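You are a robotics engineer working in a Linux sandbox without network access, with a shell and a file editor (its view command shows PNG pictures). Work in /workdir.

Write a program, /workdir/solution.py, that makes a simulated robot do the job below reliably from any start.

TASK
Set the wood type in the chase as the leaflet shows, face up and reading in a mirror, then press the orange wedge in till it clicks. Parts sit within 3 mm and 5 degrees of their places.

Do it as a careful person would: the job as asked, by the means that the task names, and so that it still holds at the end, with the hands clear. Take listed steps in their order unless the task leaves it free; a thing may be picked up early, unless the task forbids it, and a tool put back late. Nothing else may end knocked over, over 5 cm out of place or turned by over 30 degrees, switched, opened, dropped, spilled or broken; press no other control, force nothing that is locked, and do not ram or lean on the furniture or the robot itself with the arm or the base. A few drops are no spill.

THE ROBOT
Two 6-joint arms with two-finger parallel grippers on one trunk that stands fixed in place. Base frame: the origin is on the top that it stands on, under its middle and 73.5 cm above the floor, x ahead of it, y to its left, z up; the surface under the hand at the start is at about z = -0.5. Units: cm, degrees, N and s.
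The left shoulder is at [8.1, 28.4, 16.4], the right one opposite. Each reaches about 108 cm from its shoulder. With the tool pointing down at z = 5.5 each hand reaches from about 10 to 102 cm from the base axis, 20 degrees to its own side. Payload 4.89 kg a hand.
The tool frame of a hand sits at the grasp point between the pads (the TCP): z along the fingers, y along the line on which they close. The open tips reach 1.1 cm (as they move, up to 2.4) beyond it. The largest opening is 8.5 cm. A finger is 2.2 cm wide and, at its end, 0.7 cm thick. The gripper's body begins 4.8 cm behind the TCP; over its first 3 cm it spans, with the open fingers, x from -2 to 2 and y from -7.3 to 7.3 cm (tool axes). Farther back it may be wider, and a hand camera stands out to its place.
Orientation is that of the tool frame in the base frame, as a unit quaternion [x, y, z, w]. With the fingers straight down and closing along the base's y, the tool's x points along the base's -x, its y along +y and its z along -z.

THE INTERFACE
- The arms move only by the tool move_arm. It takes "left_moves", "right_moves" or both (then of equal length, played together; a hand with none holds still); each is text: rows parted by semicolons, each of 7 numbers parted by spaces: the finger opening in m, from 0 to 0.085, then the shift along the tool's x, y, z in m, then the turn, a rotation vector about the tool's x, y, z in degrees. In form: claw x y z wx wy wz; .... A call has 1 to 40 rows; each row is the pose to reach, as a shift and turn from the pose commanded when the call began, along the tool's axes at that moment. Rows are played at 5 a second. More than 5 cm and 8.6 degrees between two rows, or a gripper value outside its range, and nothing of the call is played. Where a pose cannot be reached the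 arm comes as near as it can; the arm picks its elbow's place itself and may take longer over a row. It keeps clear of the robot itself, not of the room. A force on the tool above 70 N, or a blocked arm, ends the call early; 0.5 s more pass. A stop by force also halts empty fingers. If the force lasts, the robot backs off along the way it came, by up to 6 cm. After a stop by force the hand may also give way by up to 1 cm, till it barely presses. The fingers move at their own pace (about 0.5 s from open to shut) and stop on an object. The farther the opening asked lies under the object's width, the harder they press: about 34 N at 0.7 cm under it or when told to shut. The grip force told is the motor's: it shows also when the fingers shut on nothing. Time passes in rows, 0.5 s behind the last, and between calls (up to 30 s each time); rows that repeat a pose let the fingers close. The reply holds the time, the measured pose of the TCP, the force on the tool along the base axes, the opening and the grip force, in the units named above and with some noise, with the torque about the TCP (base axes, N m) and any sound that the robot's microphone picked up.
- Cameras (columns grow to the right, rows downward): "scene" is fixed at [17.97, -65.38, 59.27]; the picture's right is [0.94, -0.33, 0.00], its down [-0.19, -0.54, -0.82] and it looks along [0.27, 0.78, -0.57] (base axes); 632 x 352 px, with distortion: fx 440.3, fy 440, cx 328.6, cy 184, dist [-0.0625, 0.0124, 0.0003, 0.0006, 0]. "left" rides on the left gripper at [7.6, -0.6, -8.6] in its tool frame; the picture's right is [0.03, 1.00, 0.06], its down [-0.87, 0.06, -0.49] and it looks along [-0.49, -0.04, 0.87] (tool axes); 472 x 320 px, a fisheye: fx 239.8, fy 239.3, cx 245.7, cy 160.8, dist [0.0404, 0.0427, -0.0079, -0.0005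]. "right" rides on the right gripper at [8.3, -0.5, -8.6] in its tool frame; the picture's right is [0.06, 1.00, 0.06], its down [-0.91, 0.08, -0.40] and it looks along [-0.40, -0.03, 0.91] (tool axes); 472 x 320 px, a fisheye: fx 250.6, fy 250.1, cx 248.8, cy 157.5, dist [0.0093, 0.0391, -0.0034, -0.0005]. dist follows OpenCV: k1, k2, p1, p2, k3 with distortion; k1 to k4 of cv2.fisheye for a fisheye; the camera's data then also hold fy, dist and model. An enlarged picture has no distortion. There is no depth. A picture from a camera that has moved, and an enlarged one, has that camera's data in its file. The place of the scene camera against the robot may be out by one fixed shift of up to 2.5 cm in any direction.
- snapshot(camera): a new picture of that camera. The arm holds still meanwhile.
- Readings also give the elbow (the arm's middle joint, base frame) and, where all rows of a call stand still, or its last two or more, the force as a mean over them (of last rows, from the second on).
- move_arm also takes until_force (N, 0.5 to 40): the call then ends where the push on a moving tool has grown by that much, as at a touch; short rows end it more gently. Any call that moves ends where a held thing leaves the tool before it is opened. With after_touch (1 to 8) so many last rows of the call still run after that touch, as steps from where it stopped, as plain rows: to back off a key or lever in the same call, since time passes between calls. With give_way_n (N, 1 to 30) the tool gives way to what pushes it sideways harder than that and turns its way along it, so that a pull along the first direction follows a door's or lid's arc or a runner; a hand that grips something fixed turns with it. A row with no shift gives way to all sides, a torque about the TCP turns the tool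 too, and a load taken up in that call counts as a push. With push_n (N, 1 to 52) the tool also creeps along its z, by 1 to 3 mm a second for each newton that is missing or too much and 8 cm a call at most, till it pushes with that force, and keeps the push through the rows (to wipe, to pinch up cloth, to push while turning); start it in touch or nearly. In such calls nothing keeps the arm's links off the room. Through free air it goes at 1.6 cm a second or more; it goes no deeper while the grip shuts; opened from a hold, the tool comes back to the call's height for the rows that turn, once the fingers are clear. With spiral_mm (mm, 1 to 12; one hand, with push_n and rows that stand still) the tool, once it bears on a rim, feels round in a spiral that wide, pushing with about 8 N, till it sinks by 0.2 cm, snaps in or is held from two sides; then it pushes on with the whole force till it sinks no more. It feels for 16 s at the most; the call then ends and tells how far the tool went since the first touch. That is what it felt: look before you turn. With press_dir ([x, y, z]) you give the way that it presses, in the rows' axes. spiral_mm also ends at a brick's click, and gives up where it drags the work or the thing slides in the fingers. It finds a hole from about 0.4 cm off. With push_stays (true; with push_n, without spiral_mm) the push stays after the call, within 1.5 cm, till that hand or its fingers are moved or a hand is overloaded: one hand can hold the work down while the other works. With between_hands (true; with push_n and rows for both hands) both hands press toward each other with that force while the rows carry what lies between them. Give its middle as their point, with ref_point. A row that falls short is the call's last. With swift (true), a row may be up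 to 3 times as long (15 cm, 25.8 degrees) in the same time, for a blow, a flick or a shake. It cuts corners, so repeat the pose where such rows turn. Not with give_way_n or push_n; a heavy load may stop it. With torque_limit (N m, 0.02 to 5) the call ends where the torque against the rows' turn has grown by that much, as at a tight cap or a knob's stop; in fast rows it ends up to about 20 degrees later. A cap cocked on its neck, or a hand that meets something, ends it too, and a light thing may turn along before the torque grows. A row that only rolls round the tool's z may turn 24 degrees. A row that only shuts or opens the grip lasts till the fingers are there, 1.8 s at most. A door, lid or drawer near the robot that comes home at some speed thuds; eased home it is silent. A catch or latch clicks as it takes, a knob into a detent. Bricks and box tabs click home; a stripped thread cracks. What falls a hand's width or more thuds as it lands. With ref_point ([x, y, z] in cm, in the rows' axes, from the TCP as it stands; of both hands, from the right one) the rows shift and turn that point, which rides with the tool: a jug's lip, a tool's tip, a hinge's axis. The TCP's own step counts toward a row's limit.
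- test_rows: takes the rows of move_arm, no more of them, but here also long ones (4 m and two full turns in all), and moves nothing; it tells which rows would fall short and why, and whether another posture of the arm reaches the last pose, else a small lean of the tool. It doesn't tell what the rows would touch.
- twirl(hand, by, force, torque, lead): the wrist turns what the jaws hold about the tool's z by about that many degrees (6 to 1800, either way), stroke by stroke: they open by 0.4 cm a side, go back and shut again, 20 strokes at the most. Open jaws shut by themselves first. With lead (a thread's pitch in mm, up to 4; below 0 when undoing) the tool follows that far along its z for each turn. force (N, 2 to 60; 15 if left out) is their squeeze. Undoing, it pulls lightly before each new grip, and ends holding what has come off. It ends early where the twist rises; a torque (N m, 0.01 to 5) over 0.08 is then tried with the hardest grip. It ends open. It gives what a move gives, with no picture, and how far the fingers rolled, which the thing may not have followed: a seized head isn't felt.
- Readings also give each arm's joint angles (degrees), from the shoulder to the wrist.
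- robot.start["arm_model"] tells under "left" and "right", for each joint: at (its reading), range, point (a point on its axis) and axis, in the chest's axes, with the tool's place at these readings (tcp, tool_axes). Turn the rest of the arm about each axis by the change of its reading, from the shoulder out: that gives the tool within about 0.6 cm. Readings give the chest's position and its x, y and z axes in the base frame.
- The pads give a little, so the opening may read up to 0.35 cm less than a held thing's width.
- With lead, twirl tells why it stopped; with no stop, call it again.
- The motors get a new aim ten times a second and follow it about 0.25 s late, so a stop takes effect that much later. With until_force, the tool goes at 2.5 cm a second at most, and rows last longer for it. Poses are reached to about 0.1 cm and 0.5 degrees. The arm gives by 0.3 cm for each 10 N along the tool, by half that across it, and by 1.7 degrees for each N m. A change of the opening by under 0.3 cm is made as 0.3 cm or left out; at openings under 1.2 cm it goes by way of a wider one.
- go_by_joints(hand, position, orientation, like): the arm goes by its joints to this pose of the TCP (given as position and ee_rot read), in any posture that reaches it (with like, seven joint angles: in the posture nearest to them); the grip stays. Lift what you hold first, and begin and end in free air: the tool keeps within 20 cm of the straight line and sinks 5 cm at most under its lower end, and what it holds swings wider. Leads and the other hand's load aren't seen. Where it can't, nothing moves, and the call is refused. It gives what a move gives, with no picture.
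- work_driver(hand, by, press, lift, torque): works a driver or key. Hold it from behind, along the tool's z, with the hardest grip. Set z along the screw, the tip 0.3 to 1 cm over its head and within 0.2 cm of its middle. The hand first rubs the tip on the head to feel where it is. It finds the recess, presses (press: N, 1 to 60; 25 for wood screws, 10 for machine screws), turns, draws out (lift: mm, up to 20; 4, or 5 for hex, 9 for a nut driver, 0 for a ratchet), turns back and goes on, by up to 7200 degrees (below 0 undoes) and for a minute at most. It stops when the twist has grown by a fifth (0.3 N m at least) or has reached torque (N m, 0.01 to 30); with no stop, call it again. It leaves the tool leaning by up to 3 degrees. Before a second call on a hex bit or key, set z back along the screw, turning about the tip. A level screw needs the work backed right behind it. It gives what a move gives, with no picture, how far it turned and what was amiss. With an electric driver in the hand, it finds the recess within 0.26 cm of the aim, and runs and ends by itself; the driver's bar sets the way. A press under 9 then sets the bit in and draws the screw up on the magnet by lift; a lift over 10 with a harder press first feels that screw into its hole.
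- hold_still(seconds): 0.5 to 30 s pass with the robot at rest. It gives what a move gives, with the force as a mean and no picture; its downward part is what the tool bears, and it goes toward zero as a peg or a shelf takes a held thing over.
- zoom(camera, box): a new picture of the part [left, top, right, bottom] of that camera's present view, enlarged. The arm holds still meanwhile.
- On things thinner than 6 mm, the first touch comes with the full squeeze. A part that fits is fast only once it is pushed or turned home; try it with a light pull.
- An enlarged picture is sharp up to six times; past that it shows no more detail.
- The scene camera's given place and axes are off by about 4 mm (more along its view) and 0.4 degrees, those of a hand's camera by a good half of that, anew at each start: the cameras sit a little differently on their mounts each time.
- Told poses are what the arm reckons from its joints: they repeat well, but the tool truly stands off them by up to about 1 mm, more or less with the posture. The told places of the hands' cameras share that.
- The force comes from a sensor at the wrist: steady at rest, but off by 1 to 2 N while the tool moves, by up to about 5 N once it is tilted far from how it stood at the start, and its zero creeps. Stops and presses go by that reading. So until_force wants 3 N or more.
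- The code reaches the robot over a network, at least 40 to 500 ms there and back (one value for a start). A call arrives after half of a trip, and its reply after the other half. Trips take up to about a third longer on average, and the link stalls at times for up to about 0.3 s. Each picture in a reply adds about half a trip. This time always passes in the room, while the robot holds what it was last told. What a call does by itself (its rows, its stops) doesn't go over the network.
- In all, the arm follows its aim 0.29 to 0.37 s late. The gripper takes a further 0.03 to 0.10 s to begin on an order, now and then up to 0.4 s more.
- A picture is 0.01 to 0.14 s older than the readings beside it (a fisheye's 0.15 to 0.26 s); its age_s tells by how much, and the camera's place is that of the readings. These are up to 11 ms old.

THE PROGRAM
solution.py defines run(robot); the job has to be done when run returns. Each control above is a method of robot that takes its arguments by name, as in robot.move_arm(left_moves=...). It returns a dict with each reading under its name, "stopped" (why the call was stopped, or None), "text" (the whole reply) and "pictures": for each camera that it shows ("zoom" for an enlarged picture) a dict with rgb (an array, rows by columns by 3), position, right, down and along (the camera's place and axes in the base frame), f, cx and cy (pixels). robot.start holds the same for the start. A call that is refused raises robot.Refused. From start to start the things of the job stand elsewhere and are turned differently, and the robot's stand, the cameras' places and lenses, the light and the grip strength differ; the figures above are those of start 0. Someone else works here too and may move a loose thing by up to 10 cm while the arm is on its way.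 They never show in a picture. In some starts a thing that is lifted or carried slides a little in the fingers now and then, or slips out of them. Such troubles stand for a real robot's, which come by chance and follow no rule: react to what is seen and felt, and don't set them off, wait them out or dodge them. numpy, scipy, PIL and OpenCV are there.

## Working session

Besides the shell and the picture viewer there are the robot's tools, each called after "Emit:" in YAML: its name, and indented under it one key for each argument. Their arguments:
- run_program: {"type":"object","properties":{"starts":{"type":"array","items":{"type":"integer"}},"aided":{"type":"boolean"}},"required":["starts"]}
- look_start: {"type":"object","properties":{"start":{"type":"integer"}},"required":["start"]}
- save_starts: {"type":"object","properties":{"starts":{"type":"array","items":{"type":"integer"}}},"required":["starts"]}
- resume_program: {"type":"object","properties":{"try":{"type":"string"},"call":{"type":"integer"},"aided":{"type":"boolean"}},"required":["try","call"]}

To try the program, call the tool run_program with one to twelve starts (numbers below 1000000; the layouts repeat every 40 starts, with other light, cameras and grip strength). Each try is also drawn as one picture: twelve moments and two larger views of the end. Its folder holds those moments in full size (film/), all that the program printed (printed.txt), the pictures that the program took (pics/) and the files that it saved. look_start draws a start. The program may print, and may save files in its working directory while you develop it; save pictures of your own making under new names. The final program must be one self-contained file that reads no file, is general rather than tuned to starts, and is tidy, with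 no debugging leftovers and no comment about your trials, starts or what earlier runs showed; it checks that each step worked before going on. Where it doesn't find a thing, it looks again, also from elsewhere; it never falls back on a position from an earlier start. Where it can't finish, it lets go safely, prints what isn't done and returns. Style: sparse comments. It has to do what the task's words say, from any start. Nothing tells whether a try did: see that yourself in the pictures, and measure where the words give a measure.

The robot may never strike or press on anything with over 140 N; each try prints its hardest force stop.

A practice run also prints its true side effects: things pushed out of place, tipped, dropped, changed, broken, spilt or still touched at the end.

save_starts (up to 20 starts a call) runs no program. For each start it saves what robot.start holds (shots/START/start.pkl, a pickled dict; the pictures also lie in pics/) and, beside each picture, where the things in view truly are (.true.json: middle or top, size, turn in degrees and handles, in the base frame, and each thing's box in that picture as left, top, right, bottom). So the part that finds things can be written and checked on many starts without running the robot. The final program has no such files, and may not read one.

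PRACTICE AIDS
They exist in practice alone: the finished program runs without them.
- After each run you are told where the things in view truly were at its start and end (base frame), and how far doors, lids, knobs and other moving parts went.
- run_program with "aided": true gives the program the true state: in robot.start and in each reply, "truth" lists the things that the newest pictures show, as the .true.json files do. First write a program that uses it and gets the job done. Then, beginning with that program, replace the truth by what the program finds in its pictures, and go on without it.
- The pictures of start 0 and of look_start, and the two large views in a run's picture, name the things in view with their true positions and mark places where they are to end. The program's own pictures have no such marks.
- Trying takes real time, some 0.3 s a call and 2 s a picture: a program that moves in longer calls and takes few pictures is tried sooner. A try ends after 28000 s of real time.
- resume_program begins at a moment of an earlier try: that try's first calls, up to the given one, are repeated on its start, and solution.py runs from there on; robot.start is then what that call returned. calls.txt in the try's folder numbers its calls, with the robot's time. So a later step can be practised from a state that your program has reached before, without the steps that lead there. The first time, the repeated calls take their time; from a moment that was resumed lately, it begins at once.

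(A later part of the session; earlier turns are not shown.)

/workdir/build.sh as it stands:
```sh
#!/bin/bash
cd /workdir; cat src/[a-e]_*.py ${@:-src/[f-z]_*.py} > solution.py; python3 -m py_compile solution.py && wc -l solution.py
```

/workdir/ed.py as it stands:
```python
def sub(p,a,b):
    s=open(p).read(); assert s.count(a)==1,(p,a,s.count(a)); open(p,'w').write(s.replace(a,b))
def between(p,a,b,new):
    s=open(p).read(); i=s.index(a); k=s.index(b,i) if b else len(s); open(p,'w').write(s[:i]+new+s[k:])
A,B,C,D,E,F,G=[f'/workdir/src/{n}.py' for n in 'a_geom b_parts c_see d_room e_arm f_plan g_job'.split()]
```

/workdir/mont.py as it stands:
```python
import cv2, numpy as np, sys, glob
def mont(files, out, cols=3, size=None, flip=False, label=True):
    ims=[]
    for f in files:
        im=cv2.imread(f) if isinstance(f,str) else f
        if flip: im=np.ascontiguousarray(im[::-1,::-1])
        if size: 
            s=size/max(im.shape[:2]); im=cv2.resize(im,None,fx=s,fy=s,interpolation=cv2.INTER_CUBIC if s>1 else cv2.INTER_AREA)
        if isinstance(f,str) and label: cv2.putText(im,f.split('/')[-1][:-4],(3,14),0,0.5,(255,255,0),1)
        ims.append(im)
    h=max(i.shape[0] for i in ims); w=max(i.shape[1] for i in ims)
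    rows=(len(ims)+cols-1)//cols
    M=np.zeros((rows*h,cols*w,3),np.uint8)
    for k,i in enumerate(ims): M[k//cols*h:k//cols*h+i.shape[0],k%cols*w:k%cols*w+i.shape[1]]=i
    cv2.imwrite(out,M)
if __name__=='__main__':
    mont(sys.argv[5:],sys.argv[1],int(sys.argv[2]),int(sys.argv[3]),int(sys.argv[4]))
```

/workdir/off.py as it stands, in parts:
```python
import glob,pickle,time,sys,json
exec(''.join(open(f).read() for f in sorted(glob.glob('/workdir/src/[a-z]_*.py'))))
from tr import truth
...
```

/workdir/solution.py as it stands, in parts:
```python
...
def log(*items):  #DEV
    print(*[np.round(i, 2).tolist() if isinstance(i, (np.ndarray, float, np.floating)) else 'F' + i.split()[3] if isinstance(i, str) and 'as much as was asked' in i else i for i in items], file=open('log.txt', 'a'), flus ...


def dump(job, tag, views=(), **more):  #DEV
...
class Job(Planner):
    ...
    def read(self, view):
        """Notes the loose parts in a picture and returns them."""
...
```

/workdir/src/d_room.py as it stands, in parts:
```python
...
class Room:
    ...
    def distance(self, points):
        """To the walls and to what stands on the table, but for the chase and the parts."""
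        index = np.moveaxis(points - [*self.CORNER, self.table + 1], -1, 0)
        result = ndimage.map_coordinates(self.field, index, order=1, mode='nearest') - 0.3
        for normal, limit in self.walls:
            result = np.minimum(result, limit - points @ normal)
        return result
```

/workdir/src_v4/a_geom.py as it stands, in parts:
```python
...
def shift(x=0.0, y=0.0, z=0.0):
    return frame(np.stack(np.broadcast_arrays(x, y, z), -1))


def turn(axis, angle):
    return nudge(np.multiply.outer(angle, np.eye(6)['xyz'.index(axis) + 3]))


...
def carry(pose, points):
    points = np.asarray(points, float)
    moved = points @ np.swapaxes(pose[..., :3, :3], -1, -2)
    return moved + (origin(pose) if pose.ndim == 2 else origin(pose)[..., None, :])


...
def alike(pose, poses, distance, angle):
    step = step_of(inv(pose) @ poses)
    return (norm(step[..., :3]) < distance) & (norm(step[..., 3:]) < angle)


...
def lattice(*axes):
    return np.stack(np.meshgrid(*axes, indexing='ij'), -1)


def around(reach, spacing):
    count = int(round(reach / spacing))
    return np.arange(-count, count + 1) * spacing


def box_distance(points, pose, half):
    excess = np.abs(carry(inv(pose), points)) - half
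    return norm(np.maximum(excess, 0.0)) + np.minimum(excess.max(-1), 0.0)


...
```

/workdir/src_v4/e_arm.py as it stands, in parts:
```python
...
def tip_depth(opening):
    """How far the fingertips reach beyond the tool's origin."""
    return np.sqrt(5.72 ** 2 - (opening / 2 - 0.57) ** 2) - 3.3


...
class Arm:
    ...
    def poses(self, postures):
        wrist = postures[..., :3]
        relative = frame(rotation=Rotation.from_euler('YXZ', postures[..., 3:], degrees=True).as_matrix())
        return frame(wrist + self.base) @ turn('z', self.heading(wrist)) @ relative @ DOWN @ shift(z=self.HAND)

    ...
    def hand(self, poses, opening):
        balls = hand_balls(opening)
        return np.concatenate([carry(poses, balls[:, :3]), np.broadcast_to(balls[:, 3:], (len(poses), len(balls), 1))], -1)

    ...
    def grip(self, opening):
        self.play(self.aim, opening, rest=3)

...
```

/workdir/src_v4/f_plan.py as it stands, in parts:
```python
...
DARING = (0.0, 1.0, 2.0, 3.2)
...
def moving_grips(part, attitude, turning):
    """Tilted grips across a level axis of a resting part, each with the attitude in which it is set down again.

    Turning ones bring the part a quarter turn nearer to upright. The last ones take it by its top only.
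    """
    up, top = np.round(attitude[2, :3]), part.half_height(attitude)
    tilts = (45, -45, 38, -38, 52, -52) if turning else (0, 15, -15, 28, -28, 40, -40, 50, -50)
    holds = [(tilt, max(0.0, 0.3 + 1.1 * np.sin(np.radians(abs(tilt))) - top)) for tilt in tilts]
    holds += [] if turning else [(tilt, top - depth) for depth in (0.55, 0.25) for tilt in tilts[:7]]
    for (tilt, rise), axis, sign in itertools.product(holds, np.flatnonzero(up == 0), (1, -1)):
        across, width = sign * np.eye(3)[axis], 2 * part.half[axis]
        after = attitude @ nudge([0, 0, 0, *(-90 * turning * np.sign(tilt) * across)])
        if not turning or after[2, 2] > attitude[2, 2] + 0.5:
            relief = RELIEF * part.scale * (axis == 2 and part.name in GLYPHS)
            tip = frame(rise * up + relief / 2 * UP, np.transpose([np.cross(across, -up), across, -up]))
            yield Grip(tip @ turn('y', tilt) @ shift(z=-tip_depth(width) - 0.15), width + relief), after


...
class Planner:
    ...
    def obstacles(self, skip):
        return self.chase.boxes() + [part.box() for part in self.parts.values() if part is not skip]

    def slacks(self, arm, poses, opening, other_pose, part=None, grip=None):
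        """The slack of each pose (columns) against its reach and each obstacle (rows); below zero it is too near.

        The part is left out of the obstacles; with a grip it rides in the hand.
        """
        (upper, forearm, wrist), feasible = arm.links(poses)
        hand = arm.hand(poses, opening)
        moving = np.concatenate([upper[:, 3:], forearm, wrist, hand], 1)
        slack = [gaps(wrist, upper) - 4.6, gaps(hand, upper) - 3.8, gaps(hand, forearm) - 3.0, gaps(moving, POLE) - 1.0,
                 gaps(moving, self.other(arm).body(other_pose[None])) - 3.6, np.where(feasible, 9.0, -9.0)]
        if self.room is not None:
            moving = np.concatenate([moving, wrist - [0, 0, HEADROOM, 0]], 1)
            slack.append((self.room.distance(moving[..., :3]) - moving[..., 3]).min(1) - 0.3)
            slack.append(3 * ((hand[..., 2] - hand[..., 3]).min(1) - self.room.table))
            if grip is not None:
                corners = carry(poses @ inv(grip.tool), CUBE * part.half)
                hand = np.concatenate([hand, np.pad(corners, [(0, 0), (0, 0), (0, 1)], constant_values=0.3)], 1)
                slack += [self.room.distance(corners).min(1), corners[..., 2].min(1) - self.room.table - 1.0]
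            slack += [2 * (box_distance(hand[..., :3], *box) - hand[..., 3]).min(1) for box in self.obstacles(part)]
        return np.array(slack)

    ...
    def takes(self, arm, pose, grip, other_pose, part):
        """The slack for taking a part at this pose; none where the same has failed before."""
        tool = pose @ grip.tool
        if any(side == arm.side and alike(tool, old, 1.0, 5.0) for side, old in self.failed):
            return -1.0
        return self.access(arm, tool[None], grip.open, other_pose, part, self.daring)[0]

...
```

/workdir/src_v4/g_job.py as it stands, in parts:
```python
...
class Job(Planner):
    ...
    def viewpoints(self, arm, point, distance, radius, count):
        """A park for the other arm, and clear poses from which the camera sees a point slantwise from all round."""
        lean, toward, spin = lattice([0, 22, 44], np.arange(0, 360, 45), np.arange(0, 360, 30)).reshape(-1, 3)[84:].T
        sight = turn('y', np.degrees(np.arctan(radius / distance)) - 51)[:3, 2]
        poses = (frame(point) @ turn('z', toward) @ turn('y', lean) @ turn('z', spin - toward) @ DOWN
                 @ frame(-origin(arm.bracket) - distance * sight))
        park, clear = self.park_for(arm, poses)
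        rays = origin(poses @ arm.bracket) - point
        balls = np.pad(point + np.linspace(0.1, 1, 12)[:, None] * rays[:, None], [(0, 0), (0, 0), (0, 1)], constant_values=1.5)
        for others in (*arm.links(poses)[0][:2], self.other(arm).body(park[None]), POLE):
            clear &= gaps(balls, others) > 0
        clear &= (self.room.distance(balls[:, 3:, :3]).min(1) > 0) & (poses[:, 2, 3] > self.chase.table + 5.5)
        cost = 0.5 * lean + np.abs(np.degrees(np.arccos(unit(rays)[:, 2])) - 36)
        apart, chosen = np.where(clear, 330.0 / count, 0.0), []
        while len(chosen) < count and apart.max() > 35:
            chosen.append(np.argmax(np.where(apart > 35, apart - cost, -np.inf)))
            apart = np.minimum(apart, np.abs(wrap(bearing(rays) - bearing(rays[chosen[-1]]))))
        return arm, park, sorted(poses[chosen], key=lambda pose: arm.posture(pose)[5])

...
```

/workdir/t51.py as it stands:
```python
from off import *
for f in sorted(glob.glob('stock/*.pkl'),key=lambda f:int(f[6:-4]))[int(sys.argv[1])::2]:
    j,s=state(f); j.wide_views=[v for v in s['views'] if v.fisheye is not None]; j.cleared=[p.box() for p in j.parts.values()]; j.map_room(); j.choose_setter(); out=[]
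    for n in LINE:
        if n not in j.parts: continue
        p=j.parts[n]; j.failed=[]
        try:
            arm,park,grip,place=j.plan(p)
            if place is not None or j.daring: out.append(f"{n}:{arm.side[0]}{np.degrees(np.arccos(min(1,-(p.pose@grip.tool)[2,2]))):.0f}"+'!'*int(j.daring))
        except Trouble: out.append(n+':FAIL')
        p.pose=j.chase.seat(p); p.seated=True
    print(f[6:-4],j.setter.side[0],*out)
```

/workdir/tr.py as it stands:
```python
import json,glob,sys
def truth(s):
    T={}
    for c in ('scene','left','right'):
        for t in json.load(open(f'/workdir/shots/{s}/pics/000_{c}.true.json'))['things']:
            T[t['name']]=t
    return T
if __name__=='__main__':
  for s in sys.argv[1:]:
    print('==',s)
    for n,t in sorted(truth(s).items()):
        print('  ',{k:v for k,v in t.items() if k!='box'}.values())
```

View /tmp/a.png

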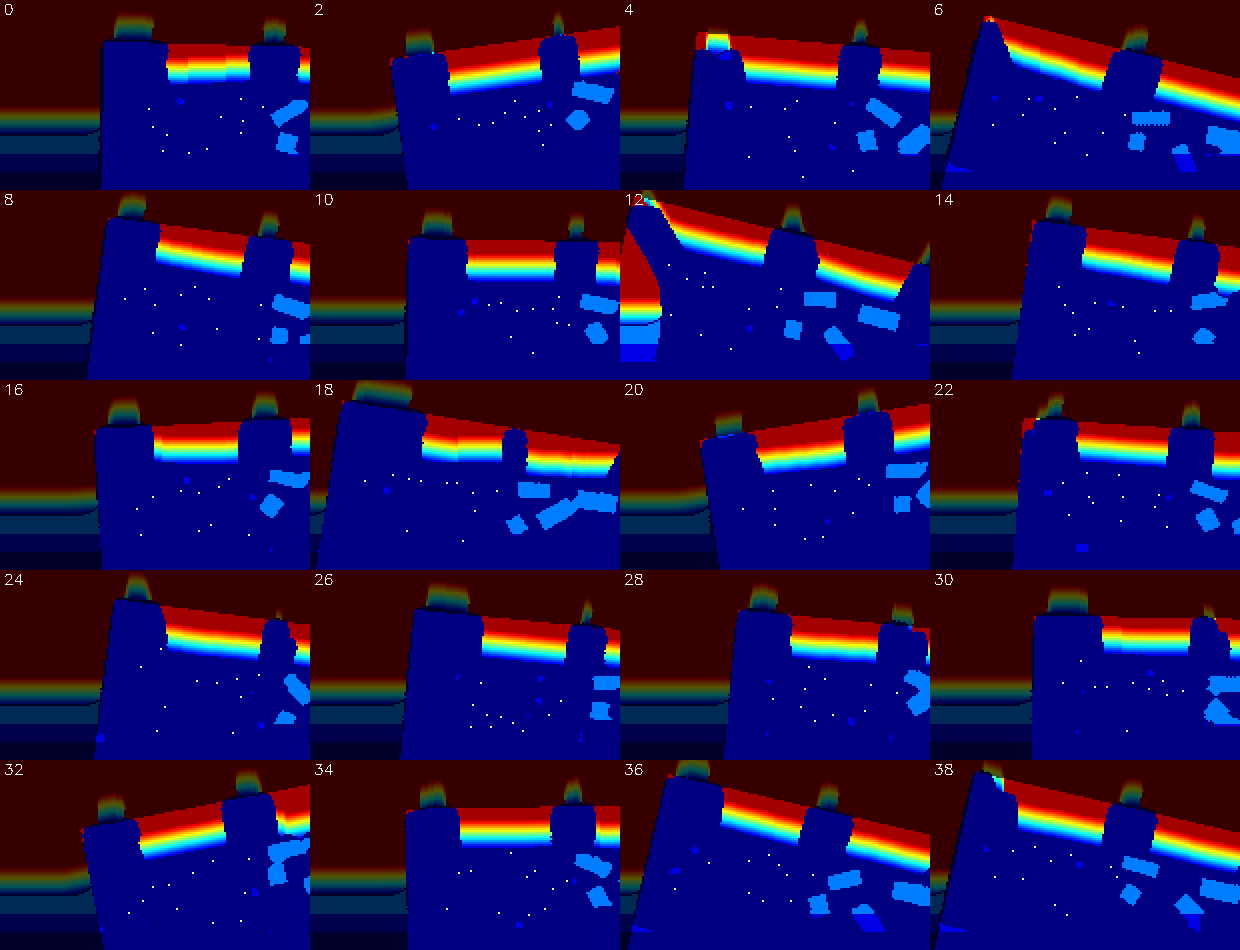

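```bash
cd /workdir && (cd /tmp && rm -rf w4 && mkdir w4) && python - <<'E'
from ed import *
sub(G,"""        clear &= (self.room.distance(balls[:, 3:, :3]).min(1) > 0) & (poses[:, 2, 3] > self.chase.table + 5.5)
""","""        clear &= (self.room.gap(balls[:, 3:]) > -1.5) & (self.room.gap(arm.hand(poses, 8.5)) > 1.8)
        clear &= poses[:, 2, 3] > self.chase.table + 5.5
""")
sub(F,"slack.append((self.room.distance(moving[..., :3]) - moving[..., 3]).min(1) - 0.3)","slack.append(self.room.gap(moving) - 0.3)")
open(D,'a').write('''
    def gap(self, balls):
        return (self.distance(balls[..., :3]) - balls[..., 3]).min(-1)
''')
sub(F,'''    Turning ones bring the part a quarter turn nearer to upright. The last ones take it by its top only.
''','''    Turning ones bring the part a quarter turn nearer to upright. The last ones take it off centre or by its top only.
''')
sub(F,"""    holds = [(tilt, max(0.0, 0.3 + 1.1 * np.sin(np.radians(abs(tilt))) - top)) for tilt in tilts]
    holds += [] if turning else [(tilt, top - depth) for depth in (0.55, 0.25) for tilt in tilts[:7]]
    for (tilt, rise), axis, sign in""","""    holds = [(tilt, max(0.0, 0.3 + 1.1 * np.sin(np.radians(abs(tilt))) - top), 0.0) for tilt in tilts]
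    if not turning:
        holds += [(tilt, top - depth, 0.0) for depth in (0.55, 0.25) for tilt in tilts[:7]]
        holds += [(0, rise, aside) for rise in (0.1, top - 0.55) for aside in (0.6, -0.6)]
    for (tilt, rise, aside), axis, sign in""")
sub(F,"tip @ turn('y', tilt) @ shift(z=-tip_depth(width) - 0.15)","tip @ turn('y', tilt) @ shift(aside, 0, -tip_depth(width) - 0.15)")
sub(F,'''        """The slack for taking a part at this pose; none where the same has failed before."""
        tool = pose @ grip.tool
        if any(side == arm.side and alike(tool, old, 1.0, 5.0) for side, old in self.failed):
            return -1.0
''','''        """The slack for taking a part at this pose; none where that has failed before or would catch a second part."""
        tool = pose @ grip.tool
        jaws = carry(tool, lattice([-1.1, 1.1], around(grip.width / 2, 0.3), tip_depth(grip.width) - np.array([0.1, 0.6])))
        if any(side == arm.side and alike(tool, old, 1.0, 5.0) for side, old in self.failed):
            return -1.0
        if self.daring < DARING[-1] and any(box_distance(jaws, *box).min() < 0.05 for box in self.obstacles(part)[3:]):
            return -1.0
''')
sub(F,"The last ones take it off centre or by its top only.","The last ones take it by its top or off centre.")
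E
(python t51.py 0 > /tmp/p0 & python t51.py 1 > /tmp/p1; wait); sort -n /tmp/p0 /tmp/p1 > /tmp/pn
mkdir -p /tmp/w4 && sed 's#/workdir/src/#/workdir/src_v4/#' off.py > off4.py && sed 's/from off /from off4 /' t51.py > t51o.py && (python t51o.py 0 > /tmp/p0 & python t51o.py 1 > /tmp/p1; wait); sort -n /tmp/p0 /tmp/p1 > /tmp/po; diff /tmp/po /tmp/pn; cat /tmp/pn | tr '\n' ';'
```

```text
13c13
< 12 l O:l50!!
---
> 12 l K:l15 O:l50!!
0 l O:l15;1 r U:r40;2 r;3 r heart:r15;4 l O:l50!! U:l28;5 r N:r15;6 l heart:l28 Y:l15 O:l28 U:l0;7 r;8 l H:l15;9 l T:l15 H:l0;10 r;11 r O:r15;12 l K:l15 O:l50!!;13 l T:l15 H:l15! heart:l28 O:l15;14 l N:l15;15 l N:l15 U:l15;16 l T:l50;17 r A:r15;18 l T:l28 N:l15;19 l;20 r;21 l A:l15 K:l40 Y:l15;22 l N:l15;23 r H:r40;24 l A:l28 Y:l15;25 r T:r15 heart:r15 Y:r15 U:r40;26 l N:l15;27 r H:r15 A:r28 U:r15;28 l A:l0;29 r A:r40;30 r;31 l H:l28;32 r H:r50!!;33 r;34 l N:l28;35 l O:l15;36 l N:l28 O:l15;37 l Y:l40;38 l A:l50! O:l28;39 l heart:l15;
```

```bash
cd /workdir && awk '/DROPPED wedge/{p=1} p{print NR": "$0}' runs/029_start34/log.txt | cut -c1-170 | head -36; ls runs/029_start34 | tr '\n' ' '
```

```text
184: DROPPED wedge
185: SHORT left [24.2, 0.79, 12.92] [18.96, 8.58, 7.03]
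186: LOST wedge it left the fingers
187: search wedge [24.2, 0.79, 12.92]
188:  circle left [24.2, 0.79, 0.62] 32.0 3 3
189:  circle left [28.4, 3.79, 3.42] 21.0 4 4
190:  examine wedge [28.4, 3.79, 3.42] 0.39 0.79 [28.04, 5.76, 3.02] 1.39 up [0.99, 0.15, 0.08]
191:  circle left [28.4, 11.79, 3.42] 21.0 4 4
192:  examine wedge [28.4, 11.79, 3.42] 0.36 0.76 [28.3, 9.84, 3.1] 0.42 up [0.99, 0.12, 0.05]
193:  circle left [28.4, -3.41, 3.42] 21.0 4 4
194:  examine wedge [28.4, -3.41, 3.42] 0.36 0.8 [28.39, -0.79, 3.03] 0.35 up [1.0, -0.01, 0.07]
195:  circle left [28.34, 4.8, 1.28] 32.0 3 3
196:  circle left [28.54, 3.8, 3.42] 21.0 4 4
197:  examine wedge [28.54, 3.8, 3.42] 0.38 0.78 [28.15, 5.73, 3.07] 1.41 up [0.99, 0.14, 0.05]
198:  circle left [28.14, 8.2, 3.42] 21.0 4 4
199:  examine wedge [28.14, 8.2, 3.42] 0.45 0.85 [28.46, 10.38, 3.02] 0.47 up [0.77, -0.18, 0.61]
200:  circle left [28.14, 11.4, 3.42] 21.0 4 4
201:  examine wedge [28.14, 11.4, 3.42] 0.4 0.8 [28.48, 8.65, 3.04] 0.41 up [0.75, -0.01, 0.66]
202:  circle left [14.57, -5.52, 1.28] 32.0 3 3
203:  circle left [2.37, -6.52, 1.82] 21.0 4 4
204:  examine wedge [2.37, -6.52, 1.82] 0.69 1.36 [1.24, -6.05, 0.42] 1.12 up [-1.0, -0.01, -0.01]
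205: wedge left [21.0, -4.0, 0.66] at [1.24, -6.05, 0.42] tilt 45.59 dare 0.0 t 1478.9
206:  confirm wedge 1.0 None 1.0 [0.01, -0.0, 0.03, 0.22, -0.35, 0.04]
207:   flipped 0.46
208:  pick [-0.04, 0.08, 0.01] w 2.81 2.78 53.6 [1.8, -1.9, 1.9]
209:  hold 1.0 [0.06, -0.02, -0.11, -0.44, -0.95, 0.11] rival 1.0 [0.07, -0.02, -0.11, -0.45, -1.05, 0.06] 
210:  put [0.04, -0.03, 0.02, 0.25, -0.13, 0.38] [-0.4, -0.4, 2.0]
211: wedge left seat at [21.0, -4.0, 0.66] tilt 0.0 dare 0.0 t 1524.2
212:  confirm wedge 1.0 None 1.0 [0.03, -0.04, 0.02, 0.03, -0.14, 0.29]
213:   flipped 0.47
214:  pick [0.05, 0.03, -0.04] w 2.75 2.78 58.5 [0.7, -1.6, 1.7]
215:  hold 0.98 [-0.01, -0.01, 0.01, 0.08, 0.25, -0.06] rival 0.98 [-0.01, -0.01, 0.02, 0.08, 0.24, -0.06] 
216:  down [0.02, -0.04, 1.19] [0.0, 0.01, 0.17] [0.7, -0.1, 1.4] 
217:  slide [0.0, 0.01, 0.17] floor [0.0, 0.02, 0.17]
218:  confirm wedge 0.81 None 1.0 [0.08, -0.02, 0.08, -0.02, -0.69, -0.4]
219:   flipped 0.31
01_stock.pkl 02_examine.pkl 03_search.pkl 04_examine.pkl 05_search.pkl 06_examine.pkl 07_search.pkl 08_search.pkl 09_hold.pkl 10_search.pkl 11_examine.pkl 12_search.pkl 13_examine.pkl 14_search.pkl 15_search.pkl 16_search.pkl 17_search.pkl 18_examine.pkl 19_examine.pkl 20_examine.pkl 21_search.pkl 22_search.pkl 23_examine.pkl 24_examine.pkl 25_examine.pkl 26_search.pkl 27_examine.pkl 28_confirm.pkl calls.txt film film.png log.txt pics printed.txt solution.py 
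```

```bash
cd /workdir && cat > final.sh <<'E'
#!/bin/bash
cd /workdir; python3 - <<'P'
import glob,re
s=''.join(open(f).read() for f in sorted(glob.glob('src/[a-z]_*.py')))
s=''.join(l for l in s.splitlines(True) if '#DEV' not in l)
s=re.sub(r'\n{4,}','\n\n\n',s)
open('solution.py','w').write(s)
P
python3 -m py_compile solution.py && wc -l solution.py && awk 'length>125{print FILENAME":"FNR": "length}' solution.py; grep -n "log(\|dump(\|open(\|DEV" solution.py
E
chmod +x final.sh; ./final.sh; python - <<'E'
import ast,re,builtins
src=open('/workdir/solution.py').read(); t=ast.parse(src)
names=[n.name for n in ast.walk(t) if isinstance(n,(ast.FunctionDef,ast.ClassDef))]
names+=[x.id for n in t.body if isinstance(n,ast.Assign) for x in ast.walk(n.targets[0]) if isinstance(x,ast.Name)]
print('unused defs',[n for n in set(names) if len(re.findall(r'\b'+n+r'\b',src))<2])
for f in ast.walk(t):
    if isinstance(f,ast.FunctionDef):
        st={x.id for x in ast.walk(f) if isinstance(x,ast.Name) and isinstance(x.ctx,ast.Store)}|{a.arg for a in f.args.args}
        ld={x.id for x in ast.walk(f) if isinstance(x,ast.Name) and isinstance(x.ctx,ast.Load)}
        if st-ld-{'_','self'}: print(f.name,st-ld-{'_','self'})
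attrs={x.attr for x in ast.walk(t) if isinstance(x,ast.Attribute) and isinstance(x.ctx,ast.Store)}-{x.attr for x in ast.walk(t) if isinstance(x,ast.Attribute) and isinstance(x.ctx,ast.Load)}
print('attrs never read',attrs)
E
cp -r src src_v5; ./build.sh
```

```text
1730 solution.py
solution.py:243: 126
solution.py:1220: 127
solution.py:1321: 127
solution.py:1381: 128
333:        return np.log(cv2.GaussianBlur(self.rgb, (0, 0), 0.9) + 8.0)
629:        pale = (colours[..., 1] + 8) / (colours[..., 0] + 8) + np.log(colours[..., 1] + 8) / 4
unused defs ['run']
attrs never read set()
1783 solution.py
```

Emit:
run_program:
  starts: [120,121,122,123,124,125,126,127,128,129,130,132]

```text
start 120: the program ran to its end; ended at 714 s after 344 calls; force stops 0; side effects: none; picture: runs/030_start120/film.png
truly, at the start (base frame, cm): letter t type block middle [18.0, 9.9, 0.7], turned 50.0 degrees; letter h type block middle [20.0, 1.0, 0.7], turned -100.0 degrees; letter a type block middle [30.5, 28.2, 0.7], turned -50.0 degrees; letter n type block middle [34.4, -16.6, 0.7], turned 19.0 degrees; letter k type block middle [36.4, -5.6, 0.7], turned 14.0 degrees; heart type block middle [28.3, -15.8, 0.7], turned 62.0 degrees; letter y type block middle [26.9, 21.3, 0.7], turned -56.0 degrees; letter o type block middle [19.5, 22.8, 0.7], turned -113.0 degrees; letter u type block middle [45.3, -16.1, 0.7], turned 36.0 degrees; lock wedge middle [43.6, 14.4, 0.3], turned -39.0 degrees; type leaflet middle [61.7, 0.0, 11.8], turned -87.0 degrees; letter e type block middle [40.3, 30.1, 0.7], turned -54.0 degrees; letter l type block middle [41.3, -27.3, 0.6], turned -107.0 degrees; yellow ribbon spool middle [35.2, -33.7, 3.5], turned 119.0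 degrees; blue ribbon spool middle [37.8, -38.3, 3.3], turned -61.0 degrees; red ribbon spool middle [40.6, -43.2, 3.2], turned -61.0 degrees
truly, at the end (base frame, cm): letter t type block middle [29.8, -6.8, 1.5], turned -91.0 degrees; letter h type block middle [29.9, -4.7, 1.5], turned 89.0 degrees; letter a type block middle [29.9, -2.5, 1.5], turned -91.0 degrees; letter n type block middle [30.0, -0.2, 1.5], turned -91.0 degrees; letter k type block middle [30.0, 2.0, 1.5], turned -91.0 degrees; heart type block middle [30.1, 4.5, 1.5], turned -91.0 degrees; letter y type block middle [30.1, 6.9, 1.5], turned -91.0 degrees; letter o type block middle [30.2, 9.1, 1.5], turned 89.0 degrees; letter u type block middle [30.3, 11.3, 1.5], turned -91.0 degrees; lock wedge middle [30.3, 13.3, 1.4], turned -91.0 degrees
The line is set and the wedge has clicked in.

start 121: the program ran to its end; ended at 784 s after 399 calls; force stops 0; side effects: none; picture: runs/030_start121/film.png
truly, at the start (base frame, cm): letter t type block middle [24.8, 30.3, 0.1], turned 73.0 degrees; letter h type block middle [22.3, -8.9, 0.1], turned 130.0 degrees; letter a type block middle [15.3, 13.0, 0.1], turned -55.0 degrees; letter n type block middle [18.0, -6.4, 0.1], turned 130.0 degrees; letter k type block middle [41.4, -2.2, 0.1], turned 22.0 degrees; heart type block middle [39.7, -14.3, 0.1], turned -143.0 degrees; letter y type block middle [11.9, 17.3, 0.1], turned -122.0 degrees; letter o type block middle [11.7, -7.4, 0.1], turned 72.0 degrees; letter u type block middle [21.6, 40.4, 0.1], turned -156.0 degrees; lock wedge middle [31.2, 18.4, -0.2], turned -48.0 degrees; letter e type block middle [32.9, 38.7, 0.3], turned -74.0 degrees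; type leaflet middle [56.8, -5.2, 12.5], turned -85.0 degrees; letter l type block middle [35.4, -25.0, 0.3], turned -106.0 degrees
truly, at the end (base frame, cm): letter t type block middle [25.7, -3.4, 0.9], turned -88.0 degrees; letter h type block middle [25.7, -1.4, 0.9], turned -88.0 degrees; letter a type block middle [25.6, 0.7, 0.9], turned -88.0 degrees; letter n type block middle [25.5, 2.8, 0.9], turned -88.0 degrees; letter k type block middle [25.4, 4.8, 0.9], turned -88.0 degrees; heart type block middle [25.4, 7.1, 0.9], turned -88.0 degrees; letter y type block middle [25.3, 9.3, 0.9], turned -88.0 degrees; letter o type block middle [25.2, 11.4, 0.9], turned -88.0 degrees; letter u type block middle [25.1, 13.4, 0.9], turned -88.0 degrees; lock wedge middle [25.1, 15.2, 0.9], turned -88.0 degrees
The line is set and the wedge has clicked in.

start 122: the program ran to its end; ended at 614 s after 325 calls; force stops 0; side effects: none; picture: runs/030_start122/film.png
truly, at the start (base frame, cm): letter t type block middle [33.2, 12.6, 0.8], turned 7.0 degrees; letter h type block middle [37.9, 6.7, 0.8], turned -115.0 degrees; letter a type block middle [22.0, -11.8, 0.8], turned 111.0 degrees; letter n type block middle [35.3, 29.6, 0.8], turned -34.0 degrees; letter k type block middle [44.0, 1.8, 0.8], turned -4.0 degrees; heart type block middle [36.0, -3.0, 0.8], turned 51.0 degrees; letter y type block middle [39.1, -10.1, 0.8], turned -86.0 degrees; letter o type block middle [32.3, 20.1, 0.8], turned 175.0 degrees; letter u type block middle [28.8, -10.6, 0.8], turned -145.0 degrees; lock wedge middle [31.8, -15.8, 0.4], turned -29.0 degrees; type leaflet middle [60.0, 12.1, 13.8], turned -82.0 degrees; yellow ribbon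 spool middle [49.6, -29.7, 3.1], turned -104.0 degrees; blue ribbon spool middle [48.1, -35.5, 2.9], turned 76.0 degrees; spool rest middle [48.0, -35.9, 0.5], turned -104.0 degrees; red ribbon spool middle [46.5, -41.8, 3.1], turned 74.0 degrees; dispenser leaflet middle [68.7, -52.3, 13.8], turned -82.0 degrees
truly, at the end (base frame, cm): letter t type block middle [29.9, -2.7, 1.7], turned -82.0 degrees; letter h type block middle [29.5, -0.5, 1.7], turned 98.0 degrees; letter a type block middle [29.2, 1.9, 1.7], turned -82.0 degrees; letter n type block middle [28.9, 4.3, 1.7], turned 98.0 degrees; letter k type block middle [28.6, 6.7, 1.7], turned -82.0 degrees; heart type block middle [28.2, 9.3, 1.7], turned -82.0 degrees; letter y type block middle [27.9, 11.8, 1.7], turned -82.0 degrees; letter o type block middle [27.5, 14.2, 1.7], turned -82.0 degrees; letter u type block middle [27.2, 16.5, 1.7], turned -82.0 degrees; lock wedge middle [27.0, 18.7, 1.7], turned -82.0 degrees
The line is set and the wedge has clicked in.

start 123: the program ran to its end; ended at 808 s after 425 calls; force stops 0; side effects: none; picture: runs/030_start123/film.png
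truly, at the start (base frame, cm): letter t type block middle [21.1, -16.9, 0.6], turned 141.0 degrees; letter h type block middle [35.9, 11.4, 0.6], turned 135.0 degrees; letter a type block middle [29.4, -4.4, 0.6], turned 16.0 degrees; letter n type block middle [10.3, -10.6, 0.6], turned -163.0 degrees; letter k type block middle [10.5, 19.5, 0.6], turned -121.0 degrees; letter y type block middle [29.7, 8.5, 0.6], turned -78.0 degrees; letter o type block middle [26.4, -12.3, 0.6], turned -158.0 degrees; letter u type block middle [29.9, 31.2, 0.6], turned -86.0 degrees; lock wedge middle [15.1, -2.1, 0.3], turned 94.0 degrees; type leaflet middle [52.3, 5.3, 12.2], turned -81.0 degrees; letter e type block middle [25.5, 36.2, 0.7], turned -69.0 degrees; letter l type block middle [36.1, -23.4, 0.4], turned -63.0 degrees; yellow ribbon spool middle [41.2, -36.0, 2.9], turned -76.0 degrees
truly, at the end (base frame, cm): letter t type block middle [21.9, -4.8, 1.4], turned -80.0 degrees; letter h type block middle [21.6, -2.7, 1.4], turned -80.0 degrees; letter a type block middle [21.2, -0.5, 1.4], turned -80.0 degrees; letter n type block middle [20.8, 1.7, 1.4], turned 100.0 degrees; letter k type block middle [20.4, 3.9, 1.4], turned -80.0 degrees; heart type block middle [20.0, 6.3, 1.4], turned -80.0 degrees; letter y type block middle [19.6, 8.6, 1.4], turned -80.0 degrees; letter o type block middle [19.2, 10.8, 1.4], turned 100.0 degrees; letter u type block middle [18.8, 13.0, 1.4], turned -80.0 degrees; lock wedge middle [18.5, 14.9, 1.4], turned 100.0 degrees
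The line is set and the wedge has clicked in.

start 124: the program ran to its end; ended at 751 s after 362 calls; force stops 0; side effects: none; picture: runs/030_start124/film.png
truly, at the start (base frame, cm): letter t type block middle [5.9, 13.1, 0.4], turned 31.0 degrees; letter h type block middle [19.4, 17.2, 0.4], turned -128.0 degrees; letter a type block middle [40.8, 38.6, 0.4], turned -121.0 degrees; letter n type block middle [33.2, -2.9, 0.4], turned -35.0 degrees; letter k type block middle [43.7, 15.5, 0.4], turned 114.0 degrees; heart type block middle [25.9, 20.2, 0.4], turned 115.0 degrees; letter y type block middle [40.4, 21.9, 0.4], turned 66.0 degrees; letter o type block middle [16.3, 39.2, 0.4], turned 95.0 degrees; letter u type block middle [8.6, -12.1, 0.4], turned -132.0 degrees; lock wedge middle [21.0, -1.9, 0.0], turned 166.0 degrees; letter e type block middle [41.5, 49.6, 0.2], turned 96.0 degrees; type leaflet middle [61.2, 17.6, 13.3], turned -95.0 degrees; letter l type block middle [42.7, -11.7, 0.7], turned -119.0 degrees; yellow ribbon spool middle [41.7, -22.2, 2.3], turned 54.0 degrees; dispenser cheek middle [27.3, -18.0, 3.2], turned 15.0 degrees
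truly, at the end (base frame, cm): letter t type block middle [31.4, 9.1, 1.2], turned -95.0 degrees; letter h type block middle [31.5, 11.2, 1.2], turned 85.0 degrees; letter a type block middle [31.8, 13.5, 1.2], turned -95.0 degrees; letter n type block middle [32.0, 15.8, 1.2], turned -95.0 degrees; letter k type block middle [32.2, 18.1, 1.2], turned -95.0 degrees; heart type block middle [32.4, 20.6, 1.2], turned -95.0 degrees; letter y type block middle [32.6, 23.0, 1.2], turned -95.0 degrees; letter o type block middle [32.8, 25.3, 1.2], turned -95.0 degrees; letter u type block middle [33.0, 27.6, 1.2], turned -95.0 degrees; lock wedge middle [33.2, 29.6, 1.1], turned 85.0 degrees
The line is set and the wedge has clicked in.

start 125: the program ran to its end; ended at 661 s after 354 calls; force stops 0; side effects: none; picture: runs/030_start125/film.png
truly, at the start (base frame, cm): letter t type block middle [17.0, -18.8, 0.3], turned 107.0 degrees; letter h type block middle [21.4, -10.2, 0.3], turned -109.0 degrees; letter a type block middle [31.0, 28.6, 0.3], turned 27.0 degrees; letter n type block middle [12.2, 4.5, 0.3], turned -170.0 degrees; letter k type block middle [10.6, 24.8, 0.3], turned -70.0 degrees; heart type block middle [32.1, 7.8, 0.3], turned -149.0 degrees; letter y type block middle [31.7, 19.6, 0.3], turned 132.0 degrees; letter o type block middle [35.3, 0.3, 0.3], turned -53.0 degrees; letter u type block middle [24.9, 21.3, 0.3], turned -15.0 degrees; lock wedge middle [26.2, -10.7, -0.1], turned 140.0 degrees; type leaflet middle [49.0, 20.4, 12.8], turned -75.0 degrees; letter l type block middle [30.7, -15.7, 0.2], turned -26.0 degrees; letter e type block middle [18.9, 33.7, 0.0], turned 142.0 degrees; dispenser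 cheek middle [30.9, -26.4, 2.6], turned 29.0 degrees; yellow ribbon spool middle [43.2, -29.3, 2.5], turned -67.0 degrees
truly, at the end (base frame, cm): letter t type block middle [22.9, -1.5, 1.2], turned -75.0 degrees; letter h type block middle [22.4, 0.6, 1.2], turned 105.0 degrees; letter a type block middle [21.8, 2.9, 1.2], turned -75.0 degrees; letter n type block middle [21.1, 5.2, 1.2], turned -75.0 degrees; letter k type block middle [20.6, 7.4, 1.2], turned -75.0 degrees; heart type block middle [19.9, 9.9, 1.2], turned -75.0 degrees; letter y type block middle [19.3, 12.3, 1.2], turned -75.0 degrees; letter o type block middle [18.7, 14.6, 1.2], turned 105.0 degrees; letter u type block middle [18.1, 16.8, 1.2], turned -75.0 degrees; lock wedge middle [17.6, 18.8, 1.1], turned 105.0 degrees
The line is set and the wedge has clicked in.

start 126: the program ran to its end; ended at 894 s after 461 calls; force stops 0; side effects: none; picture: runs/030_start126/film.png
truly, at the start (base frame, cm): letter t type block middle [37.2, 57.5, 0.2], turned -170.0 degrees; letter h type block middle [31.7, 72.7, 0.2], turned 29.0 degrees; letter a type block middle [28.3, 17.6, 0.2], turned 134.0 degrees; letter n type block middle [44.9, 55.1, 0.2], turned -100.0 degrees; letter k type block middle [45.6, 30.5, 0.2], turned 123.0 degrees; heart type block middle [24.0, 42.2, 0.2], turned -87.0 degrees; letter y type block middle [28.4, 36.8, 0.2], turned 172.0 degrees; letter o type block middle [17.4, 25.9, 0.2], turned -99.0 degrees; letter u type block middle [40.1, 41.9, 0.2], turned -106.0 degrees; lock wedge middle [45.2, 49.9, -0.2], turned -29.0 degrees; yellow ribbon spool middle [35.5, 0.4, 2.6], turned 90.0 degrees; blue ribbon spool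 middle [35.5, -5.6, 2.8], turned 90.0 degrees; letter l type block middle [37.2, 7.4, 0.2], turned -109.0 degrees; red ribbon spool middle [35.4, -12.1, 2.7], turned 90.0 degrees; spool rest middle [35.5, -6.1, 0.0], turned -90.0 degrees; dispenser cheek middle [26.1, 0.7, 2.5], turned -10.0 degrees
truly, at the end (base frame, cm): letter t type block middle [31.6, 29.2, 1.0], turned -105.0 degrees; letter h type block middle [32.2, 31.2, 1.0], turned -105.0 degrees; letter a type block middle [32.7, 33.4, 1.0], turned -105.0 degrees; letter n type block middle [33.3, 35.6, 1.0], turned 75.0 degrees; letter k type block middle [33.8, 37.7, 1.0], turned -105.0 degrees; heart type block middle [34.5, 40.0, 1.0], turned -105.0 degrees; letter y type block middle [35.1, 42.3, 1.0], turned -105.0 degrees; letter o type block middle [35.6, 44.4, 1.0], turned 75.0 degrees; letter u type block middle [36.2, 46.6, 1.0], turned -105.0 degrees; lock wedge middle [36.7, 48.4, 1.0], turned -105.0 degrees
The line is set and the wedge has clicked in.

start 127: the program ran to its end; ended at 114 s after 82 calls; force stops 0; side effects: none; picture: runs/030_start127/film.png
truly, at the start (base frame, cm): letter t type block middle [36.2, 39.8, 0.5], turned -76.0 degrees; letter h type block middle [42.7, 6.4, 0.5], turned -145.0 degrees; letter a type block middle [39.3, -9.9, 0.5], turned -161.0 degrees; letter n type block middle [33.8, 11.5, 0.5], turned -31.0 degrees; letter k type block middle [20.3, -0.9, 0.5], turned 48.0 degrees; heart type block middle [38.5, -17.5, 0.5], turned 141.0 degrees; letter y type block middle [21.0, 10.5, 0.5], turned -5.0 degrees; letter o type block middle [46.7, 22.7, 0.5], turned 142.0 degrees; letter u type block middle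 [46.6, 32.6, 0.5], turned -150.0 degrees; lock wedge middle [23.4, -13.2, 0.2], turned -97.0 degrees; type leaflet middle [57.6, -2.5, 12.6], turned -87.0 degrees; letter e type block middle [36.1, 26.4, 0.5], turned -119.0 degrees; letter l type block middle [34.7, -22.5, 0.5], turned -126.0 degrees
truly, at the end (base frame, cm): letter t type block middle [36.2, 39.8, 0.5], turned -76.0 degrees; letter h type block middle [42.7, 6.4, 0.5], turned -145.0 degrees; letter a type block middle [39.3, -9.9, 0.5], turned -161.0 degrees; letter n type block middle [33.8, 11.5, 0.5], turned -31.0 degrees; letter k type block middle [20.3, -0.9, 0.5], turned 48.0 degrees; heart type block middle [38.5, -17.5, 0.5], turned 141.0 degrees; letter y type block middle [21.0, 10.5, 0.5], turned -5.0 degrees; letter o type block middle [46.7, 22.7, 0.5], turned 142.0 degrees; letter u type block middle [46.6, 32.6, 0.5], turned -150.0 degrees; lock wedge middle [23.4, -13.2, 0.2], turned -97.0 degrees
Not done: the chase could not be measured. Not set: T, H, A, N, K, heart, Y, O, U, wedge.

start 128: the program ran to its end; ended at 687 s after 352 calls; force stops 0; side effects: none; picture: runs/030_start128/film.png
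truly, at the start (base frame, cm): letter t type block middle [17.1, 14.4, 0.2], turned 165.0 degrees; letter h type block middle [23.2, 28.3, 0.2], turned -39.0 degrees; letter a type block middle [45.8, 6.5, 0.2], turned 82.0 degrees; letter n type block middle [20.3, -24.8, 0.2], turned -153.0 degrees; letter k type block middle [42.2, 13.9, 0.2], turned 124.0 degrees; heart type block middle [36.9, 26.7, 0.2], turned 153.0 degrees; letter y type block middle [24.6, -3.6, 0.2], turned 68.0 degrees; letter o type block middle [40.2, -0.5, 0.2], turned -16.0 degrees; letter u type block middle [39.9, 42.4, 0.2], turned 62.0 degrees; lock wedge middle [26.0, 13.5, -0.1], turned 156.0 degrees; letter e type block middle [45.2, 31.6, 0.2], turned -146.0 degrees; type leaflet middle [63.3, 3.7, 12.3], turned -101.0 degrees; letter l type block middle [37.4, -25.6, 0.3], turned -84.0 degrees
truly, at the end (base frame, cm): letter t type block middle [30.9, -3.2, 1.0], turned -98.0 degrees; letter h type block middle [31.3, -1.2, 1.0], turned 82.0 degrees; letter a type block middle [31.5, 1.0, 1.0], turned -98.0 degrees; letter n type block middle [31.9, 3.2, 1.0], turned -98.0 degrees; letter k type block middle [32.2, 5.4, 1.0], turned -98.0 degrees; heart type block middle [32.5, 7.7, 1.0], turned -98.0 degrees; letter y type block middle [32.9, 10.0, 1.0], turned -98.0 degrees; letter o type block middle [33.2, 12.2, 1.0], turned 81.0 degrees; letter u type block middle [33.5, 14.3, 1.0], turned -99.0 degrees; lock wedge middle [33.8, 16.2, 1.0], turned 82.0 degrees
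The line is set and the wedge has clicked in.

start 129: the program ran to its end; ended at 756 s after 409 calls; force stops 0; side effects: none; picture: runs/030_start129/film.png
truly, at the start (base frame, cm): letter t type block middle [19.1, 22.7, 1.1], turned 46.0 degrees; letter h type block middle [27.4, 13.4, 1.1], turned -71.0 degrees; letter a type block middle [29.3, 24.3, 1.1], turned 177.0 degrees; letter n type block middle [12.2, -28.0, 1.1], turned -79.0 degrees; letter k type block middle [45.6, 22.2, 1.1], turned 107.0 degrees; heart type block middle [37.1, -0.5, 1.1], turned 169.0 degrees; letter y type block middle [43.0, 16.4, 1.1], turned 178.0 degrees; letter o type block middle [15.0, -2.5, 1.1], turned 101.0 degrees; letter u type block middle [44.8, -1.3, 1.1], turned -144.0 degrees; lock wedge middle [38.1, -6.0, 0.7], turned -85.0 degrees; type leaflet middle [62.6, 2.9, 12.3], turned -98.0 degrees; letter e type block middle [44.0, 27.3, 1.1], turned -116.0 degrees; letter l type block middle [35.2, -20.4, 1.1], turned -136.0 degrees; yellow ribbon spool middle [38.7, -34.5, 3.7], turned 84.0 degrees
truly, at the end (base frame, cm): letter t type block middle [30.1, -6.0, 1.9], turned -98.0 degrees; letter h type block middle [30.4, -4.0, 1.9], turned 82.0 degrees; letter a type block middle [30.7, -1.8, 1.9], turned -98.0 degrees; letter n type block middle [31.0, 0.4, 1.9], turned 82.0 degrees; letter k type block middle [31.3, 2.5, 1.9], turned -98.0 degrees; heart type block middle [31.7, 4.9, 1.9], turned -98.0 degrees; letter y type block middle [32.0, 7.2, 1.9], turned -98.0 degrees; letter o type block middle [32.3, 9.4, 1.9], turned -98.0 degrees; letter u type block middle [32.6, 11.6, 1.9], turned -98.0 degrees;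 lock wedge middle [32.9, 13.4, 1.8], turned 82.0 degrees
The line is set and the wedge has clicked in.

start 130: the program ran to its end; ended at 574 s after 340 calls; force stops 0; side effects: none; picture: runs/030_start130/film.png
truly, at the start (base frame, cm): letter t type block middle [34.8, -6.7, 0.5], turned 18.0 degrees; letter h type block middle [20.5, 3.6, 0.5], turned -176.0 degrees; letter a type block middle [37.1, 14.7, 0.5], turned 101.0 degrees; letter n type block middle [38.0, 8.8, 0.5], turned -58.0 degrees; letter k type block middle [27.4, -19.2, 0.5], turned -102.0 degrees; heart type block middle [40.9, -19.8, 0.5], turned 78.0 degrees; letter y type block middle [34.2, 1.5, 0.5], turned -144.0 degrees; letter o type block middle [26.5, -25.4, 0.5], turned 9.0 degrees; lock wedge middle [38.8, 21.9, 0.2], turned -124.0 degrees; type leaflet middle [58.2, 3.6, 12.7], turned -91.0 degrees; yellow ribbon spool middle [38.6, -33.4, 2.9], turned 77.0 degrees; letter l type block middle [34.6, -17.1, 0.5], turned -109.0 degrees; blue ribbon spool middle [37.3, -38.7, 3.1], turned -103.0 degrees; letter e type block middle [33.2, 29.0, 0.3], turned 46.0 degrees; spool rest middle [37.2, -39.1, 0.3], turned -103.0 degrees; red ribbon spool middle [36.0, -44.4, 2.7], turned 77.0 degrees
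truly, at the end (base frame, cm): letter t type block middle [26.5, -4.5, 1.4], turned -92.0 degrees; letter h type block middle [26.6, -2.4, 1.4], turned 88.0 degrees; letter a type block middle [26.7, 0.0, 1.4], turned -92.0 degrees; letter n type block middle [26.7, 2.3, 1.4], turned 88.0 degrees; letter k type block middle [26.9, 4.6, 1.4], turned -92.0 degrees; heart type block middle [26.9, 7.1, 1.4], turned -92.0 degrees; letter y type block middle [27.0, 9.6, 1.4], turned -92.0 degrees; letter o type block middle [27.0, 11.9, 1.4], turned -92.0 degrees; letter u type block middle [27.1, 14.2, 1.4], turned -92.0 degrees; lock wedge middle [27.2, 16.3, 1.3], turned -92.0 degrees
The line is set and the wedge has clicked in.

start 132: the program ran to its end; ended at 650 s after 370 calls; force stops 0; side effects: none; picture: runs/030_start132/film.png
truly, at the start (base frame, cm): letter t type block middle [44.6, 23.7, 0.5], turned 75.0 degrees; letter h type block middle [45.8, 63.1, 0.5], turned -44.0 degrees; letter a type block middle [21.6, 64.3, 0.5], turned -26.0 degrees; letter n type block middle [45.5, 57.8, 0.5], turned -103.0 degrees; letter k type block middle [31.7, 79.4, 0.5], turned 52.0 degrees; heart type block middle [50.1, 71.8, 0.5], turned -163.0 degrees; letter y type block middle [35.4, 40.4, 0.5], turned 12.0 degrees; letter o type block middle [15.2, 48.7, 0.5], turned -103.0 degrees; letter u type block middle [52.5, 62.0, 0.5], turned -1.0 degrees; lock wedge middle [25.3, 39.8, 0.2], turned -42.0 degrees; blue ribbon spool middle [39.7, 5.1, 3.1], turned 88.0 degrees; yellow ribbon spool middle [39.9, 10.6, 3.0], turned 88.0 degrees; red ribbon spool middle [39.5, -0.7, 3.1], turned 88.0 degrees; spool rest middle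 [39.7, 4.7, 0.3], turned -92.0 degrees; dispenser leaflet middle [52.4, -14.9, 11.8], turned -108.0 degrees; dispenser cheek middle [27.4, 17.6, 3.1], turned -13.0 degrees
truly, at the end (base frame, cm): letter t type block middle [36.6, 48.6, 1.3], turned -104.0 degrees; letter h type block middle [37.1, 50.6, 1.3], turned 76.0 degrees; letter a type block middle [37.7, 52.7, 1.3], turned -104.0 degrees; letter n type block middle [38.3, 54.9, 1.3], turned 76.0 degrees; letter k type block middle [38.8, 57.0, 1.3], turned -104.0 degrees; heart type block middle [39.3, 59.3, 1.3], turned -104.0 degrees; letter y type block middle [39.9, 61.6, 1.3], turned -104.0 degrees; letter o type block middle [40.5, 63.7, 1.3], turned 76.0 degrees; letter u type block middle [41.0, 65.8, 1.3], turned -104.0 degrees; lock wedge middle [41.5, 67.7, 1.3], turned -104.0 degrees
The line is set and the wedge has clicked in.
```

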